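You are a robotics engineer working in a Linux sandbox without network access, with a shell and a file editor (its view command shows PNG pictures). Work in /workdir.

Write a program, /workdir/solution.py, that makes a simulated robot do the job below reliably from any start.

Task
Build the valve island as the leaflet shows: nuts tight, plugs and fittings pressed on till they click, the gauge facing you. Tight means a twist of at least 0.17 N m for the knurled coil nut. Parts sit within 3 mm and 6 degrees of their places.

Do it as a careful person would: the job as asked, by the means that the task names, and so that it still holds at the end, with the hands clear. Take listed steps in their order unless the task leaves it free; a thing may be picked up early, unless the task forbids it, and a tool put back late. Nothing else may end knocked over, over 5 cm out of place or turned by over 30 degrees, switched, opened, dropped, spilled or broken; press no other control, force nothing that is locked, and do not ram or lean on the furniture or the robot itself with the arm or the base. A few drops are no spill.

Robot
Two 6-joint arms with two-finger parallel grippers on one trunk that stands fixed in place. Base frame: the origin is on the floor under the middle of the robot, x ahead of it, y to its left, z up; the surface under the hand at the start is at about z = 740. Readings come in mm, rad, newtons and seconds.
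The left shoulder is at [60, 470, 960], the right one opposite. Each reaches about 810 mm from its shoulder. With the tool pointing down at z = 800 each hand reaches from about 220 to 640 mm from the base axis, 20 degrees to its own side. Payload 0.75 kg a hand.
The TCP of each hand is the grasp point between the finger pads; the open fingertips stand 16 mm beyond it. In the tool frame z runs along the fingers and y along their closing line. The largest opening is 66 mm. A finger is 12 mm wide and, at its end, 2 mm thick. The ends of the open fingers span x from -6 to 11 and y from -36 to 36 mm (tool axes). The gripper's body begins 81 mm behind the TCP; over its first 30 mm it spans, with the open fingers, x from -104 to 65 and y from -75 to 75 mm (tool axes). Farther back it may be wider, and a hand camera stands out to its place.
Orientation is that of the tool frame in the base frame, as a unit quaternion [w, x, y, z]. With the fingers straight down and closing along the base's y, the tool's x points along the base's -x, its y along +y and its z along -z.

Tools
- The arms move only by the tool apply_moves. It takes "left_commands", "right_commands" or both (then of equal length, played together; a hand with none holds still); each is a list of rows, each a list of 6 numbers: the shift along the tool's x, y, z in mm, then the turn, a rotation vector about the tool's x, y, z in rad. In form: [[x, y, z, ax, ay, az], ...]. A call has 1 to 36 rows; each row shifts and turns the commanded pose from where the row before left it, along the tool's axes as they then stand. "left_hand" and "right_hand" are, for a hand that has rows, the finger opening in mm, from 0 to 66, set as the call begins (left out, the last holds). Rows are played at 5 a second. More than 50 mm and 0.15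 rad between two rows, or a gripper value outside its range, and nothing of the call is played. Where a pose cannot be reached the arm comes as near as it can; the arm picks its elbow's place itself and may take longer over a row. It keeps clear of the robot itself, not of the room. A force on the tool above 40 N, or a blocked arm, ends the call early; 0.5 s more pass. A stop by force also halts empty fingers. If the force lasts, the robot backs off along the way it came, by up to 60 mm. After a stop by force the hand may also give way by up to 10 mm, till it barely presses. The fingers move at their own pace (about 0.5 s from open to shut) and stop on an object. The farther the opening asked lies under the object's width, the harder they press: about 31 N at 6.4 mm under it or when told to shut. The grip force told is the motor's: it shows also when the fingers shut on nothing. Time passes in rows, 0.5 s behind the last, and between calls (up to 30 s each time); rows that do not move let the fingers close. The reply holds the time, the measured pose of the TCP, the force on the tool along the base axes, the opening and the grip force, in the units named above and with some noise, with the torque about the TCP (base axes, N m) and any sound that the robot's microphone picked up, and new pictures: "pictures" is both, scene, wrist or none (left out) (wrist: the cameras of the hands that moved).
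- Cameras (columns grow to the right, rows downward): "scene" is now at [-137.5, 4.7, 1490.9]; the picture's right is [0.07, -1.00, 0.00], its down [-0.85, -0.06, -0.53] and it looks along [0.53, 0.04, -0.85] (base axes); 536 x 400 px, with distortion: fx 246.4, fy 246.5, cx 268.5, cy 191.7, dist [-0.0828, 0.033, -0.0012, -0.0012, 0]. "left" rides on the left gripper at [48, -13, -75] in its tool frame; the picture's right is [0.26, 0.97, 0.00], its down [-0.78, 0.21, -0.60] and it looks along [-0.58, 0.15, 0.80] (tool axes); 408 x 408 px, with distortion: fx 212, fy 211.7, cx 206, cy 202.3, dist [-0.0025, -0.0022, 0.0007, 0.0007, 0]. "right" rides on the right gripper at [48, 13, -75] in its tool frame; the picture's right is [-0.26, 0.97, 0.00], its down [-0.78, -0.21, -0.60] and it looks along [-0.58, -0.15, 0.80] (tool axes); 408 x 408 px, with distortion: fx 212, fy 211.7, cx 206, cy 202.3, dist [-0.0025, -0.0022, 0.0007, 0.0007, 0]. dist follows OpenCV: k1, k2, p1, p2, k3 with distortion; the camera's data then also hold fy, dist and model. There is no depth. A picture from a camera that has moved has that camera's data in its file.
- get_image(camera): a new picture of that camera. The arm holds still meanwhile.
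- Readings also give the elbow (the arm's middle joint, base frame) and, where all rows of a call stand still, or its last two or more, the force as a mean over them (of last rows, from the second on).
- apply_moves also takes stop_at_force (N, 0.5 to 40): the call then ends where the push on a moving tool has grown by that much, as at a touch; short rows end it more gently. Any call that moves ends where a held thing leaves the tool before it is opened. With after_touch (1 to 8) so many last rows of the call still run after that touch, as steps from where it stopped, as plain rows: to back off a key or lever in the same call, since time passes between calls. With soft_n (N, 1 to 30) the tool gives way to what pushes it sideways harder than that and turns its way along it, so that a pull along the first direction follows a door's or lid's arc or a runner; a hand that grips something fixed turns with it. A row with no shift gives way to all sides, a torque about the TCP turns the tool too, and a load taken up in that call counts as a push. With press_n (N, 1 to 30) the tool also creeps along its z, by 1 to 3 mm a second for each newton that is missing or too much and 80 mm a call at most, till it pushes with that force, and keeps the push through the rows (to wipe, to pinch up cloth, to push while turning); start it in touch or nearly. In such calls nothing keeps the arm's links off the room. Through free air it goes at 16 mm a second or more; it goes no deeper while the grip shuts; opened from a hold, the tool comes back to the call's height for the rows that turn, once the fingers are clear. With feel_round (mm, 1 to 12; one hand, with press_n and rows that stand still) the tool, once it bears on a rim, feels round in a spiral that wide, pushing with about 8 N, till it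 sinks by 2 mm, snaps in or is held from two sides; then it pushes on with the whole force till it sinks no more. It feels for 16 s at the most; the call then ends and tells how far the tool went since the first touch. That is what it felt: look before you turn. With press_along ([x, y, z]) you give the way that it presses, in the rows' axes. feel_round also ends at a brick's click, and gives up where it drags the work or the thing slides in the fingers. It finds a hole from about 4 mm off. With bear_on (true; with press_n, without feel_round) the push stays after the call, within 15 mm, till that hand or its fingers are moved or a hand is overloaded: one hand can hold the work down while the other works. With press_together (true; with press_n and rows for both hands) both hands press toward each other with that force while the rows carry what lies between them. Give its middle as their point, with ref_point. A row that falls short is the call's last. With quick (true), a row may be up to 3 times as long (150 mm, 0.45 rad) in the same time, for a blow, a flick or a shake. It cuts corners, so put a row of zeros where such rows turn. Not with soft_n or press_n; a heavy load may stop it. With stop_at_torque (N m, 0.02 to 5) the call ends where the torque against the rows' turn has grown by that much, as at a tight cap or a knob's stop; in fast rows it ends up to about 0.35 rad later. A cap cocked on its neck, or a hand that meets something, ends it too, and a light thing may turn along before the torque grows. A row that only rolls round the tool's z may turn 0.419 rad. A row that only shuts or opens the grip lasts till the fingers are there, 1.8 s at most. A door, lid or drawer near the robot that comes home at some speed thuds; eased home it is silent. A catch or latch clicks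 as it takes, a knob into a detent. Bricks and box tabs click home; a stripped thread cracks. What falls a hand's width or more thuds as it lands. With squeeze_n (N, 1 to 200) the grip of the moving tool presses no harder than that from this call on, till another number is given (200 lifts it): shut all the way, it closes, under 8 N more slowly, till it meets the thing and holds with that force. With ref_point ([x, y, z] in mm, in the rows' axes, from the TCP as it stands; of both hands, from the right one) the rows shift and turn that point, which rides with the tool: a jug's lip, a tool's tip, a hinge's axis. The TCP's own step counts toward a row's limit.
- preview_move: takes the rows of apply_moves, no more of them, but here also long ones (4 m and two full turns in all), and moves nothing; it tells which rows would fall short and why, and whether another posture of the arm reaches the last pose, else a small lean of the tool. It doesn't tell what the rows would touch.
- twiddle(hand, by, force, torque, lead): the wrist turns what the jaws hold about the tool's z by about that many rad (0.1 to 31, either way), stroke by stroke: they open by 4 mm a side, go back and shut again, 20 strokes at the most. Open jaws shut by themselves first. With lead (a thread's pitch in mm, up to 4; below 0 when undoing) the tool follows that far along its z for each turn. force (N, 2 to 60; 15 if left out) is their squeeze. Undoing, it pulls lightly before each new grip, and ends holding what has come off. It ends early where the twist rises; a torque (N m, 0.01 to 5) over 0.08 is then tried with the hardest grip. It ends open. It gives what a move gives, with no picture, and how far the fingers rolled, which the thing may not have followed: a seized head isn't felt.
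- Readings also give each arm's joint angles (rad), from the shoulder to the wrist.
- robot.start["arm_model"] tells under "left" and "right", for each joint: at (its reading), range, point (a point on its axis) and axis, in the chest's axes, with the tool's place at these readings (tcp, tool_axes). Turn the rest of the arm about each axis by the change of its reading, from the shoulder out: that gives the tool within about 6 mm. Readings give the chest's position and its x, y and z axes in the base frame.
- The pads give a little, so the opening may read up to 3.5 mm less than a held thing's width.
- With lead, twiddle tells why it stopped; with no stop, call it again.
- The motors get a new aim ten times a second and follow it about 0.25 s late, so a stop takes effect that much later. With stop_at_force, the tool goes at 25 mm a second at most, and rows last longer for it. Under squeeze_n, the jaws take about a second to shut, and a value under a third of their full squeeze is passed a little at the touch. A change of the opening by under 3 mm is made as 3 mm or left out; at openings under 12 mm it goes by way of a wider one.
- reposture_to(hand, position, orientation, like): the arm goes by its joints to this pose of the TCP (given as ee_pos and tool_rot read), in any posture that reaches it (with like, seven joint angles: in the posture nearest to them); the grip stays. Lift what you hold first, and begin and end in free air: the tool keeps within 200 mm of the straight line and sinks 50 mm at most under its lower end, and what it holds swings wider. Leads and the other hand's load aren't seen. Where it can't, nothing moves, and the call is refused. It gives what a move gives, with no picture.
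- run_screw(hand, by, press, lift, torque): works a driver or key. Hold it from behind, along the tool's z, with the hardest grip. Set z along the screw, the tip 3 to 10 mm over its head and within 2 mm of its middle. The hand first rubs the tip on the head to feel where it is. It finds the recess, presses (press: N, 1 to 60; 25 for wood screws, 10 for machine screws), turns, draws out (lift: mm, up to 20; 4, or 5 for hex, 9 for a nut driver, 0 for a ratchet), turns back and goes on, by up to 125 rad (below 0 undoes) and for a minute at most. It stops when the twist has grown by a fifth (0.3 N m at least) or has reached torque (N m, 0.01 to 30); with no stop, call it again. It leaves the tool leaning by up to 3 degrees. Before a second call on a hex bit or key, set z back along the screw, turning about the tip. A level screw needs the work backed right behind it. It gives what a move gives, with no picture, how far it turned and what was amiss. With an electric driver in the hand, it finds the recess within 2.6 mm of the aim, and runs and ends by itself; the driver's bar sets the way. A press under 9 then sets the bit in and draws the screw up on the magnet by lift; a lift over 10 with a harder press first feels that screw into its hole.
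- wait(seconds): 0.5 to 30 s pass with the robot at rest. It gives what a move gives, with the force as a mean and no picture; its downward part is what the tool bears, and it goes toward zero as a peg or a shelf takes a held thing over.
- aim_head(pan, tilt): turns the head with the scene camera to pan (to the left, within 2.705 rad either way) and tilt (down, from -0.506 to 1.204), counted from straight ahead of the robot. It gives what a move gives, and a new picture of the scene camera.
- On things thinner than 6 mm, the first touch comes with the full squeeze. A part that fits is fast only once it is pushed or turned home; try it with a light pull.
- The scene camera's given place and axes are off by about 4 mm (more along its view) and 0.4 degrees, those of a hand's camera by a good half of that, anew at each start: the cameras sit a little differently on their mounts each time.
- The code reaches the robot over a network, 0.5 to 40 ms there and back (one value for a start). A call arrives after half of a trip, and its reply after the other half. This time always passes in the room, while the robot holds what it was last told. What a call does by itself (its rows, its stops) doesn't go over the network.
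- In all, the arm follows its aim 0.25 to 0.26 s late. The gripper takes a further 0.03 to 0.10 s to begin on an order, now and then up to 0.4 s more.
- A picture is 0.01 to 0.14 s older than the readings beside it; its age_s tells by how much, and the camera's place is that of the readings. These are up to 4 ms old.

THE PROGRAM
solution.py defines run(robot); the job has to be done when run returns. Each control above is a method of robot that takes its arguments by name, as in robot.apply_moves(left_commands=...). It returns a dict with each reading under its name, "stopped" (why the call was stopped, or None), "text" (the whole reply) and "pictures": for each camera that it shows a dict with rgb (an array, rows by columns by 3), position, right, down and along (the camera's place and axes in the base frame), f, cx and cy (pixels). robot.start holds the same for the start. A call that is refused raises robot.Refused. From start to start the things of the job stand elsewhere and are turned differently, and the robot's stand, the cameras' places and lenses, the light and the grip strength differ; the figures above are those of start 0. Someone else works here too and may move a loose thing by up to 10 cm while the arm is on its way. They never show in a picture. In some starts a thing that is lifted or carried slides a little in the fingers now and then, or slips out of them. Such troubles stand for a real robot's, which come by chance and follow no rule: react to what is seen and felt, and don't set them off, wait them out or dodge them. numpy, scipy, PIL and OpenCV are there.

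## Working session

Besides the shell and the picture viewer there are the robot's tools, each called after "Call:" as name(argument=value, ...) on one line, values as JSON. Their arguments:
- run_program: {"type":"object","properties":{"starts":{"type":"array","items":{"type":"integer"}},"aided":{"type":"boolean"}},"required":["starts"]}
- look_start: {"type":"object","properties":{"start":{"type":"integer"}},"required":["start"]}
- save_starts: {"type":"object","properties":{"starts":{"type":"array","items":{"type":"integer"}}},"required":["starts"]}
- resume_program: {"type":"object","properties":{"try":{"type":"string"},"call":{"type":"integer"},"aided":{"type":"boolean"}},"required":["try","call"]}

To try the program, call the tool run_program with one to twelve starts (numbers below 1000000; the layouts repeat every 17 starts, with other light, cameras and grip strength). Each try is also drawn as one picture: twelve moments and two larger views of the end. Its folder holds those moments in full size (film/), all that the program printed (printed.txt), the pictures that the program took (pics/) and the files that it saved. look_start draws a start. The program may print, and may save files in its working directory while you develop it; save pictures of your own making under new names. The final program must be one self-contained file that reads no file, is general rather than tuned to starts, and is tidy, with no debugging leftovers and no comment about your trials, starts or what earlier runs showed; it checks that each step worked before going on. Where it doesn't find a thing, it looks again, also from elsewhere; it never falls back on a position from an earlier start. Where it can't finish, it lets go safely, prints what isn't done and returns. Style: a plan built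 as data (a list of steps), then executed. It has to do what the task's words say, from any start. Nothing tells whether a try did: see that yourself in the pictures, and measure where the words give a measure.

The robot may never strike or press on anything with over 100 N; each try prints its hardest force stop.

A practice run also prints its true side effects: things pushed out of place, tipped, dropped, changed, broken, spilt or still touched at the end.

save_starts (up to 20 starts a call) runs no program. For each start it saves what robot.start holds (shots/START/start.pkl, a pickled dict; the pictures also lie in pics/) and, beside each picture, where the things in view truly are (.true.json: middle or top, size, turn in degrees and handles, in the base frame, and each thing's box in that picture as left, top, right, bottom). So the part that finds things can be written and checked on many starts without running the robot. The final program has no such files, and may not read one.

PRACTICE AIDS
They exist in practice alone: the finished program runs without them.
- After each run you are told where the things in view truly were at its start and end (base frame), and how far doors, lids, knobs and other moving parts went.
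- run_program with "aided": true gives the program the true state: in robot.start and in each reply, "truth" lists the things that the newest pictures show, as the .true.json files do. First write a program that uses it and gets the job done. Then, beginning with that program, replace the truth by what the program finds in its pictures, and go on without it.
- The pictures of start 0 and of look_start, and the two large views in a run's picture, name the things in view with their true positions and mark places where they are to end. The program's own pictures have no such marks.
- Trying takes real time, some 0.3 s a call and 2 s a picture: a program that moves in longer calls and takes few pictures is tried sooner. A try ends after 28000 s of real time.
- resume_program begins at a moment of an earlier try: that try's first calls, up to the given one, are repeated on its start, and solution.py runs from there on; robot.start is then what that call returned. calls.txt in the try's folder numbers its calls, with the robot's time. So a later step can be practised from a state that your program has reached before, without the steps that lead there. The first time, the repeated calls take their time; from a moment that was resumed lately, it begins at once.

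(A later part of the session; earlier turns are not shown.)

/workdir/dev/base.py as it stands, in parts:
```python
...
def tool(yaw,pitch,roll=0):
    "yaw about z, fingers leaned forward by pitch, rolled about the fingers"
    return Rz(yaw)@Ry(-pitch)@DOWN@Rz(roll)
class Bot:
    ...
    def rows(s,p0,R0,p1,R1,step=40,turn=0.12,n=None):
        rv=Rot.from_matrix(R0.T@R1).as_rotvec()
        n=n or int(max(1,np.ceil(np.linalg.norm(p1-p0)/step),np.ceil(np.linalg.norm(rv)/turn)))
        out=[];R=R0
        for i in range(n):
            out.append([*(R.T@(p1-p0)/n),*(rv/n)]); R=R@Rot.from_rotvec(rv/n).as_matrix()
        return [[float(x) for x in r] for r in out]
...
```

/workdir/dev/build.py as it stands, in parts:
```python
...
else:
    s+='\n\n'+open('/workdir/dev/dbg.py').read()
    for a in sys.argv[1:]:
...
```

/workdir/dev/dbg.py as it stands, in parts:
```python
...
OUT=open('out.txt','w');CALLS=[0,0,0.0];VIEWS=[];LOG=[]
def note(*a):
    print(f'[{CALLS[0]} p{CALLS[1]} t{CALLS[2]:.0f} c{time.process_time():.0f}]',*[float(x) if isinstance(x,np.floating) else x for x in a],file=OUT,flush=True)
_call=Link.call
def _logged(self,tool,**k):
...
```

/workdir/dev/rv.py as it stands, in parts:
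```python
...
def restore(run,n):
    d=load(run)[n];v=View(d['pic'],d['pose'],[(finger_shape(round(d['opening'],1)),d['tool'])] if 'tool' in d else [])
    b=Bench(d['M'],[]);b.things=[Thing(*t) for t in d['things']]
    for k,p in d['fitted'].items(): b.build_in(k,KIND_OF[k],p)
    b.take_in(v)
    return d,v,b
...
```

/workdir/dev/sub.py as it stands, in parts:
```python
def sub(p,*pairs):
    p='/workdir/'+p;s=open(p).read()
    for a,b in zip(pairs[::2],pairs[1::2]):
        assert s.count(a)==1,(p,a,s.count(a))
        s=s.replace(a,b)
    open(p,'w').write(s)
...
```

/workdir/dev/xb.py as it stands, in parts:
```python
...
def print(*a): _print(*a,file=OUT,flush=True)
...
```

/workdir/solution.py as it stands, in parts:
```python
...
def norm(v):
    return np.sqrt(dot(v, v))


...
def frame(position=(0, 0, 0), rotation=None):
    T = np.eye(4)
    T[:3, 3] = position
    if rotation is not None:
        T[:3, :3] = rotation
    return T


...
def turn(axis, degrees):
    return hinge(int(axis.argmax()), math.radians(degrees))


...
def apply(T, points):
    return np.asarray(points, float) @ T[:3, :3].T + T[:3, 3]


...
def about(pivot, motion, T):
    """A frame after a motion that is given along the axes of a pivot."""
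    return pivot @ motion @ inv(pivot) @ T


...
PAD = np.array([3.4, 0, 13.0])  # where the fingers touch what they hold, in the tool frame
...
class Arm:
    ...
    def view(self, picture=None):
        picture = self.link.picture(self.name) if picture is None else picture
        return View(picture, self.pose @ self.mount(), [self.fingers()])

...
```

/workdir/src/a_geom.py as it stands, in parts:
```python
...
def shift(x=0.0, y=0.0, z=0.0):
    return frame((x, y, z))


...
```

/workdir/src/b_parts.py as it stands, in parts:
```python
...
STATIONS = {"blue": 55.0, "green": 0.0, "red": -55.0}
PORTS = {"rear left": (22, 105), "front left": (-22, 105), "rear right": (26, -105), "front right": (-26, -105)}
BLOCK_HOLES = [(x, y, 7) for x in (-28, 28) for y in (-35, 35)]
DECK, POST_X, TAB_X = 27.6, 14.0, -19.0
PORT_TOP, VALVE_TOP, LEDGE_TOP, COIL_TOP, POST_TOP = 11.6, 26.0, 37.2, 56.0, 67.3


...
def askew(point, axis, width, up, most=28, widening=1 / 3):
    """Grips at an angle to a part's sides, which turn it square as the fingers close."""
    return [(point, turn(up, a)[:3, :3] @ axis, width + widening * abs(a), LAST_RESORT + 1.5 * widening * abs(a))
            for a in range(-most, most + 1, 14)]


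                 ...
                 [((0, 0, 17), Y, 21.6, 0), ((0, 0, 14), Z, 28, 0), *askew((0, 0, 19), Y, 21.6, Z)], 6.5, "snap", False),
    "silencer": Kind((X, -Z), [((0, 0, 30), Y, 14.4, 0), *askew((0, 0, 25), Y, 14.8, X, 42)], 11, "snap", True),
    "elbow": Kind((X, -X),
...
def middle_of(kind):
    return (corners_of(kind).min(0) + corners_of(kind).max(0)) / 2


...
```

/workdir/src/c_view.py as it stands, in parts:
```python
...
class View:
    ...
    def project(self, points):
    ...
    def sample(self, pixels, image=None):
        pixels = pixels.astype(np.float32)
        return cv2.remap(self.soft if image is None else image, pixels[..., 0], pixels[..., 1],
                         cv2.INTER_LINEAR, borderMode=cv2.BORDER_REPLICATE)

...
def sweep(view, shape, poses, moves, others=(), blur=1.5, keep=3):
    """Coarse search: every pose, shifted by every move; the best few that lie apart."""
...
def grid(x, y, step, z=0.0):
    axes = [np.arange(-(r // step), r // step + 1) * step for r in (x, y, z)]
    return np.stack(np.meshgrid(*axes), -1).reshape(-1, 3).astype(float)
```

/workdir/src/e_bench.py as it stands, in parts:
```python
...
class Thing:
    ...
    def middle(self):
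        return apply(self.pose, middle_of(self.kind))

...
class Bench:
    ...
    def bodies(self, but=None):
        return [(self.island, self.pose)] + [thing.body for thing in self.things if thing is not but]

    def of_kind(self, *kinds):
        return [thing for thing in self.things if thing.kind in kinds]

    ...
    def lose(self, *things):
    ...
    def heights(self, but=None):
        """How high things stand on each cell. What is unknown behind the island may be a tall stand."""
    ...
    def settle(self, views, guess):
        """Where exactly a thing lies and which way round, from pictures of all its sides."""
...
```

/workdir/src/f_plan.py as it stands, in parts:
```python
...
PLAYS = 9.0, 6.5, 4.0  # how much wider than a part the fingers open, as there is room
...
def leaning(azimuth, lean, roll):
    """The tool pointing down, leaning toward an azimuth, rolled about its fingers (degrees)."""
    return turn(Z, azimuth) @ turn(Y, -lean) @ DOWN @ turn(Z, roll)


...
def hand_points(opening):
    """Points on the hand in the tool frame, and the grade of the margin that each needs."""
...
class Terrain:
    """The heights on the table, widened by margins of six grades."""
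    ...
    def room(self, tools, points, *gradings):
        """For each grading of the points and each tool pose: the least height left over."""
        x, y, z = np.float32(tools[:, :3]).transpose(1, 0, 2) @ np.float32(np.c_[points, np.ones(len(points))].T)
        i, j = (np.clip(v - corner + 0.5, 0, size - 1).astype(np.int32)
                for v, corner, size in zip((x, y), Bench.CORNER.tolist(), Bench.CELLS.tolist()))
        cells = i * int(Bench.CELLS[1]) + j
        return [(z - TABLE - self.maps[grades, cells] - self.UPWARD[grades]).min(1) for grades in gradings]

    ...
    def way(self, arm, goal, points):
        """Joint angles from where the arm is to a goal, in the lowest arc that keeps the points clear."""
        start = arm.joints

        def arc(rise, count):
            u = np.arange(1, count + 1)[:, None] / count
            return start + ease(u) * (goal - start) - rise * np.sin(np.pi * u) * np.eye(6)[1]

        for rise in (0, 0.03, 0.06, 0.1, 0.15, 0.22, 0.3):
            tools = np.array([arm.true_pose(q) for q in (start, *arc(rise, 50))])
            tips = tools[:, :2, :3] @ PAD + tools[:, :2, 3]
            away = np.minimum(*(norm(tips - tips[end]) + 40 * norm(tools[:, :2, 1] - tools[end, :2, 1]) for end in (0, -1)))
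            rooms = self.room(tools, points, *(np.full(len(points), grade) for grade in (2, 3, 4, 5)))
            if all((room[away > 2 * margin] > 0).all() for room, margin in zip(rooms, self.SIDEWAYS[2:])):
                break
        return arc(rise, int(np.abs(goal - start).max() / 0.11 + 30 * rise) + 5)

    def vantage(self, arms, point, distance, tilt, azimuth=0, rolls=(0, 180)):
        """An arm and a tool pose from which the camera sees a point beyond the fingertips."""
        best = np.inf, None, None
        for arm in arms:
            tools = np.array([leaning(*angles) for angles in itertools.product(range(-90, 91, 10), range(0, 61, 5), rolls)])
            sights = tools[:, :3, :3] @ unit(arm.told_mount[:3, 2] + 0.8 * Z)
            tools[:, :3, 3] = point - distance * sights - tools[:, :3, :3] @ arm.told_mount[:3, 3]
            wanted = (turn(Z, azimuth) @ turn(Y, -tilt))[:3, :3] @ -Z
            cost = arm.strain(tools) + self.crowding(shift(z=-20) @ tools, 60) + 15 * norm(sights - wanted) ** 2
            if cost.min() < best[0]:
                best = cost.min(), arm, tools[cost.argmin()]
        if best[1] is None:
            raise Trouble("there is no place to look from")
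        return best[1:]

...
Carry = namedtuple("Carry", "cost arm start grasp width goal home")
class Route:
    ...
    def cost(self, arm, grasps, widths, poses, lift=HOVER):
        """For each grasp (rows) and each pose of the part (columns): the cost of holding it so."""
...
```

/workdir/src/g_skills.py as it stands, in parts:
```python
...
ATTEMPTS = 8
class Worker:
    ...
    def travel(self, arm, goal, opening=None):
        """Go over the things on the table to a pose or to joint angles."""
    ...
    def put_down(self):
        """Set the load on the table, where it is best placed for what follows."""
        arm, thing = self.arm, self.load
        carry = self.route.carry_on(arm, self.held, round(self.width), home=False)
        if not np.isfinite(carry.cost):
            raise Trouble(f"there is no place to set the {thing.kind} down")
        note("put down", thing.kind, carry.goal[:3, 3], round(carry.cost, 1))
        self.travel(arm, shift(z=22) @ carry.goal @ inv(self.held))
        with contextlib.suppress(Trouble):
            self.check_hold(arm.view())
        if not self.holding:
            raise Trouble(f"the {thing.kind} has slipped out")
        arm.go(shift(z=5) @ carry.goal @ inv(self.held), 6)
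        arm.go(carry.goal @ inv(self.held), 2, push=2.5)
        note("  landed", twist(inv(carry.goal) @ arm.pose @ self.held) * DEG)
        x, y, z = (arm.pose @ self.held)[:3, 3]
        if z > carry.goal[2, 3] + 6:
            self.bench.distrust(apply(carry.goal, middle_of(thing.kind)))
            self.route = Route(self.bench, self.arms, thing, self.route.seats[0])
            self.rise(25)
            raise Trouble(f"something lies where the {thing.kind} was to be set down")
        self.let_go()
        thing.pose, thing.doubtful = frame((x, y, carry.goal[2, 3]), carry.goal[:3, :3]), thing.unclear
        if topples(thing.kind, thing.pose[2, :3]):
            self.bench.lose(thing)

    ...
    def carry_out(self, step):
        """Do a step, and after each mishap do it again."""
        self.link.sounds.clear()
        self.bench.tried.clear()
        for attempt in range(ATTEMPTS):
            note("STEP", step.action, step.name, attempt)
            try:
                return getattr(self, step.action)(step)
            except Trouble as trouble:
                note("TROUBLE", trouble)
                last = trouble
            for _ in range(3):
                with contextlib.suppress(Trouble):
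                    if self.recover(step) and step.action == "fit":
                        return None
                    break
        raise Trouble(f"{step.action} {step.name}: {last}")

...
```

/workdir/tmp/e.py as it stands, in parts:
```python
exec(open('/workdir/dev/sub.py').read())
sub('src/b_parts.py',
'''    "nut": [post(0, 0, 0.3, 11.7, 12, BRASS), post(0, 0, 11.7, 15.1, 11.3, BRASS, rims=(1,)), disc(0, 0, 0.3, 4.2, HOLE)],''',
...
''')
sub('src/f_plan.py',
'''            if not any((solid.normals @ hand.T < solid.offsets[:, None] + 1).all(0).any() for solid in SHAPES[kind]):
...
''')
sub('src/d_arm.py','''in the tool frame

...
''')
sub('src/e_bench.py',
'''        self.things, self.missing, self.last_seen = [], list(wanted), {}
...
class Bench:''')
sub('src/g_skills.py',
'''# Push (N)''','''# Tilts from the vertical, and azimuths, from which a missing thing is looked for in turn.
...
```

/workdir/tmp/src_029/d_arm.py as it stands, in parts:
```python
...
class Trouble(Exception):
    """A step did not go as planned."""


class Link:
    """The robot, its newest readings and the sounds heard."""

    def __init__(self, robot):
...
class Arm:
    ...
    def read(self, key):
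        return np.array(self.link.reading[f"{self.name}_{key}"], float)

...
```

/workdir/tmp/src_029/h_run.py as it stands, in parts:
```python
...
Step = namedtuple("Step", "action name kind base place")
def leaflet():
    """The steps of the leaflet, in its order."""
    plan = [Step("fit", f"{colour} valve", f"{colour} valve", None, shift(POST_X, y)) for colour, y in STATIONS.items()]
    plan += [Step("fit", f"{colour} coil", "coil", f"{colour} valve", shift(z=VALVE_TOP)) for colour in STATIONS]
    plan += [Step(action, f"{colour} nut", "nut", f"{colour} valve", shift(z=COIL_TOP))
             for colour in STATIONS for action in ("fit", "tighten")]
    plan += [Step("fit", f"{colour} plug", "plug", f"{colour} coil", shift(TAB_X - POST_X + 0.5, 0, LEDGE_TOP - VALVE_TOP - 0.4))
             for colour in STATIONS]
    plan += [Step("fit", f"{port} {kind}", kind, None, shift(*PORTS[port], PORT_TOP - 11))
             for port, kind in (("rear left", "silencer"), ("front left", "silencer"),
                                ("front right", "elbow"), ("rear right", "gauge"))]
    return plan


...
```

View /workdir/tmp/o.png

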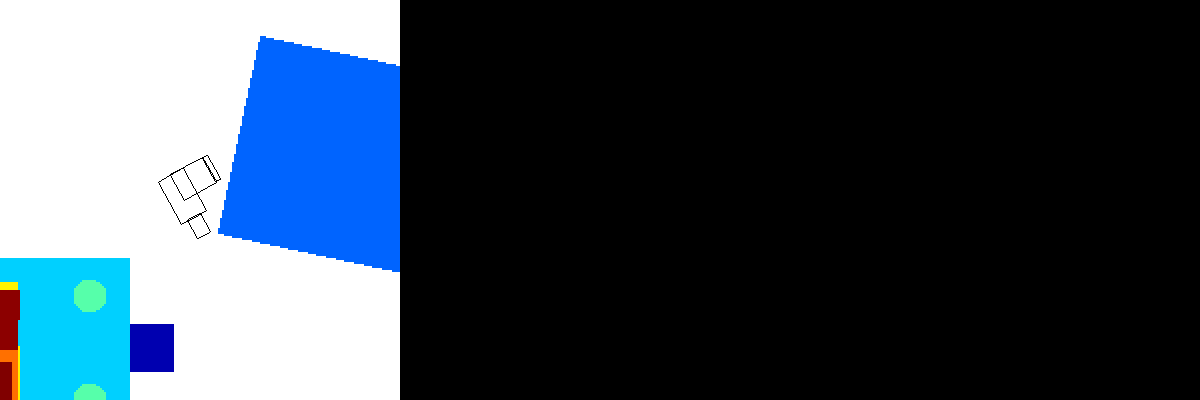

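```bash
cd /workdir && python - <<'E'
exec(open('dev/sub.py').read())
sub('src/d_arm.py',
'''    """A step did not go as planned."""
''','''    """A step did not go as planned."""


# A picture or a pose on which the reckoning breaks down is a mishap like any other.
MISHAPS = Trouble, ArithmeticError, LookupError, ValueError, cv2.error
''')
sub('src/g_skills.py',
'''        for attempt in range(ATTEMPTS):
            note("STEP", step.action, step.name, attempt)
            try:
                return getattr(self, step.action)(step)
            except Trouble as trouble:
                note("TROUBLE", trouble)
                last = trouble
            for _ in range(3):
                with contextlib.suppress(Trouble):''','''        for _ in range(ATTEMPTS):
            note("STEP", step.action, step.name, _)
            try:
                return getattr(self, step.action)(step)
            except MISHAPS as trouble:
                note("TROUBLE", trouble)
                last = trouble
            for _ in range(3):
                with contextlib.suppress(*MISHAPS):''',
'''        with contextlib.suppress(Trouble):
            if self.load:
                depth''','''        with contextlib.suppress(*MISHAPS):
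            if self.load:
                depth''')
sub('src/h_run.py','except Trouble as trouble','except MISHAPS as trouble',
'''    plan = [Step("fit", f"{colour} valve", f"{colour} valve", None, shift(POST_X, y)) for colour, y in STATIONS.items()]
''','''    plan = [Step("fit", f"{colour} valve", f"{colour} valve", None, shift(POST_X, y))
            for colour, y in STATIONS.items()]
''',
'''shift(TAB_X - POST_X + 0.5, 0, LEDGE_TOP - VALVE_TOP - 0.4))
             for colour in STATIONS]''','''shift(*PLUG_SEAT)) for colour in STATIONS]''',
'''shift(*PORTS[port], PORT_TOP - 11))''','''shift(*PORTS[port], PORT_TOP - STEM))''')
sub('src/a_geom.py','''DECK, POST_X, TAB_X = 27.6, 14.0, -19.0
PORT_TOP, VALVE_TOP, LEDGE_TOP, COIL_TOP, POST_TOP = 11.6, 26.0, 37.2, 56.0, 67.3
''','''DECK, POST_X = 27.6, 14.0
PORT_TOP, VALVE_TOP, COIL_TOP, POST_TOP = 11.6, 26.0, 56.0, 67.3  # heights over the deck
PLUG_SEAT = (-32.5, 0, 10.8)  # on a coil
STEM = 11.0  # how deep a fitting goes into its port
''') if 'TAB_X' in open('src/a_geom.py').read() else sub('src/b_parts.py','''DECK, POST_X, TAB_X = 27.6, 14.0, -19.0
PORT_TOP, VALVE_TOP, LEDGE_TOP, COIL_TOP, POST_TOP = 11.6, 26.0, 37.2, 56.0, 67.3
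''','''DECK, POST_X = 27.6, 14.0
PORT_TOP, VALVE_TOP, COIL_TOP, POST_TOP = 11.6, 26.0, 56.0, 67.3  # heights over the deck
PLUG_SEAT = (-32.5, 0, 10.8)  # on a coil
STEM = 11.0  # how deep a fitting goes into its port
''')
s=open('src/b_parts.py').read();print(s.count('11, "snap"'));open('src/b_parts.py','w').write(s.replace('11, "snap"','STEM, "snap"'))
sub('dev/dbg.py','''def note(*a):
''','''def note(*a):
    if isinstance(a[-1],Exception) and not isinstance(a[-1],Trouble): a=a+(''.join(traceback.format_exception(a[-1])),)
''')
E
grep -n "TAB_X\|LEDGE_TOP" src/*.py dev/sv.py dev/rv.py; python dev/build.py final; awk 'length>120{print FILENAME": "FNR": "length": "$0}' solution.py; wc -l solution.py
python - <<'E'
import ast,re
s=open('/workdir/solution.py').read();t=ast.parse(s)
names=set()
for n in ast.walk(t):
    if isinstance(n,(ast.FunctionDef,ast.ClassDef)): names.add(n.name)
    if isinstance(n,ast.Name) and isinstance(n.ctx,ast.Store): names.add(n.id)
    if isinstance(n,ast.Attribute) and isinstance(n.ctx,ast.Store): names.add(n.attr)
    if isinstance(n,ast.arg): names.add(n.arg)
print([n for n in names if len(re.findall(r'\b'+n+r'\b',s))<2])
for f in ast.walk(t):
    if isinstance(f,ast.FunctionDef):
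        st={n.id for n in ast.walk(f) if isinstance(n,ast.Name) and isinstance(n.ctx,ast.Store)}|{a.arg for a in f.args.args}
        ld={n.id for n in ast.walk(f) if isinstance(n,ast.Name) and isinstance(n.ctx,ast.Load)}
        if st-ld-{'_','self'}: print(f.name,st-ld-{'_','self'})
E
```

```text
3
solution.py: 320: 121:                  [((0, 0, 17), Y, 21.6, 0), ((0, 0, 14), Z, 28, 0), *askew((0, 0, 19), Y, 21.6, Z)], 6.5, "snap", False),
solution.py: 437: 123:         u, v = (x * gain + p2 * r2) * self.focal[0] + self.centre[0], (y * gain + p1 * r2) * self.focal[1] + self.centre[1]
solution.py: 1163: 121:         return view.sample(view.project(points) / 2, cv2.GaussianBlur(np.float32(np.pad(odd[1:-1, 1:-1], 1)), (0, 0), 5))
solution.py: 1284: 124:         return width + next((play for play in PLAYS if self.room(tool[None], *hand_points(width + play))[0] > 0), PLAYS[-1])
solution.py: 1297: 124:             away = np.minimum(*(norm(tips - tips[end]) + 40 * norm(tools[:, :2, 1] - tools[end, :2, 1]) for end in (0, -1)))
solution.py: 1307: 124:             tools = np.array([leaning(*angles) for angles in itertools.product(range(-90, 91, 10), range(0, 61, 5), rolls)])
solution.py: 1445: 122:         return Carry(cost[row, column], arm, starts[rows[row]], grasps[rows[row]], widths[rows[row]], goals[column], home)
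solution.py: 1546: 128:             starts = sweep(view, island, [about(pivot, turn(Z, a), pose) for a in (-6, -3, 0, 3, 6)], grid(30, 30, 2.5), others)
solution.py: 1672: 121:         others, pivot, pose = view.hiding + self.bench.bodies(but=self.load), arm.pose @ frame(PAD), arm.pose @ self.held
solution.py: 1886: 127:                 self.travel(*Terrain(self.bench.heights()).vantage([self.arm], apply(seat, middle_of(step.kind)), 170, 45), 66)
2061 solution.py
[]
```

```bash
cd /workdir && python - <<'E'
exec(open('dev/sub.py').read())
sub('src/b_parts.py','''*askew((0, 0, 19), Y, 21.6, Z)], 6.5, "snap", False),''','''*askew((0, 0, 19), Y, 21.6, Z)],
                 6.5, "snap", False),''')
sub('src/c_view.py','''        u, v = (x * gain + p2 * r2) * self.focal[0] + self.centre[0], (y * gain + p1 * r2) * self.focal[1] + self.centre[1]
''','''        u = (x * gain + p2 * r2) * self.focal[0] + self.centre[0]
        v = (y * gain + p1 * r2) * self.focal[1] + self.centre[1]
''')
sub('src/e_bench.py','''        return view.sample(view.project(points) / 2, cv2.GaussianBlur(np.float32(np.pad(odd[1:-1, 1:-1], 1)), (0, 0), 5))
''','''        odd = cv2.GaussianBlur(np.float32(np.pad(odd[1:-1, 1:-1], 1)), (0, 0), 5)
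        return view.sample(view.project(points) / 2, odd)
''')
sub('src/f_plan.py','''        return width + next((play for play in PLAYS if self.room(tool[None], *hand_points(width + play))[0] > 0), PLAYS[-1])
''','''        free = (play for play in PLAYS if self.room(tool[None], *hand_points(width + play))[0] > 0)
        return width + next(free, PLAYS[-1])
''',
'''            tips = tools[:, :2, :3] @ PAD + tools[:, :2, 3]
            away = np.minimum(*(norm(tips - tips[end]) + 40 * norm(tools[:, :2, 1] - tools[end, :2, 1]) for end in (0, -1)))
''','''            tips, jaws = tools[:, :2, :3] @ PAD + tools[:, :2, 3], tools[:, :2, 1]
            away = np.minimum(*(norm(tips - tips[end]) + 40 * norm(jaws - jaws[end]) for end in (0, -1)))
''',
'''        for arm in arms:
            tools = np.array([leaning(*angles) for angles in itertools.product(range(-90, 91, 10), range(0, 61, 5), rolls)])
''','''        attitudes = list(itertools.product(range(-90, 91, 10), range(0, 61, 5), rolls))
        for arm in arms:
            tools = np.array([leaning(*angles) for angles in attitudes])
''',
'''        return Carry(cost[row, column], arm, starts[rows[row]], grasps[rows[row]], widths[rows[row]], goals[column], home)
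''','''        best = rows[row]
        return Carry(cost[row, column], arm, starts[best], grasps[best], widths[best], goals[column], home)
''')
sub('src/g_skills.py','''            starts = sweep(view, island, [about(pivot, turn(Z, a), pose) for a in (-6, -3, 0, 3, 6)], grid(30, 30, 2.5), others)
''','''            turned = [about(pivot, turn(Z, a), pose) for a in (-6, -3, 0, 3, 6)]
            starts = sweep(view, island, turned, grid(30, 30, 2.5), others)
''',
'''        others, pivot, pose = view.hiding + self.bench.bodies(but=self.load), arm.pose @ frame(PAD), arm.pose @ self.held
''','''        others = view.hiding + self.bench.bodies(but=self.load)
        pivot, pose = arm.pose @ frame(PAD), arm.pose @ self.held
''',
'''                self.travel(*Terrain(self.bench.heights()).vantage([self.arm], apply(seat, middle_of(step.kind)), 170, 45), 66)
''','''                middle = apply(seat, middle_of(step.kind))
                self.travel(*Terrain(self.bench.heights()).vantage([self.arm], middle, 170, 45), opening=66)
''')
E
python dev/build.py final; awk 'length>120{print FILENAME": "FNR": "length": "$0}' solution.py; python dev/build.py; python - <<'E' 2>&1 | cut -c1-200
exec(open('/workdir/dev/rv.py').read())
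for run,kind,ns,xy in (('031_start8','red valve',(56,57,58,59),(475,-36)),('031_start8','green valve',(39,40,41,42),(356,147)),('031_start8','gauge',(368,369,370,371),(359,0)),('031_start8','nut',(138,139,140,141),(465,-242))):
    R=[restore(run,n) for n in ns];b=R[-1][2];views=[r[1] for r in R]
    g=[t for t in b.of_kind(kind) if norm(t.middle[:2]-xy)<30][0];b.lose(g)
    f=b.settle(views,g);print(kind,f.merit,f.thing.pose[2,:3],f.thing.unclear)
E
rm -rf tmp/src_032; cp -r src tmp/src_032
```

```text
lost red valve
  settle red valve 1.0 [(767, np.float64(1.0), False), (766, np.float64(1.0), False), (495, np.float64(0.84), False)]
red valve 1.0 [-0.    0.01  1.  ] True
lost green valve
  settle green valve 0.82 [(681, np.float64(0.82), False), (656, np.float64(0.82), False), (405, np.float64(0.69), False)]
green valve 0.8230619011896356 [-0.   -0.01  1.  ] False
lost gauge
  settle gauge 0.81 [(373, np.float64(0.81), False), (370, np.float64(0.81), False), (210, np.float64(0.47), False)]
gauge 0.8110380116959064 [-1.   -0.    0.01] False
lost nut
  settle nut 0.99 [(257, np.float64(0.99), False), (193, np.float64(0.76), False)]
nut 0.9929577464788732 [-0.01  0.    1.  ] False
```

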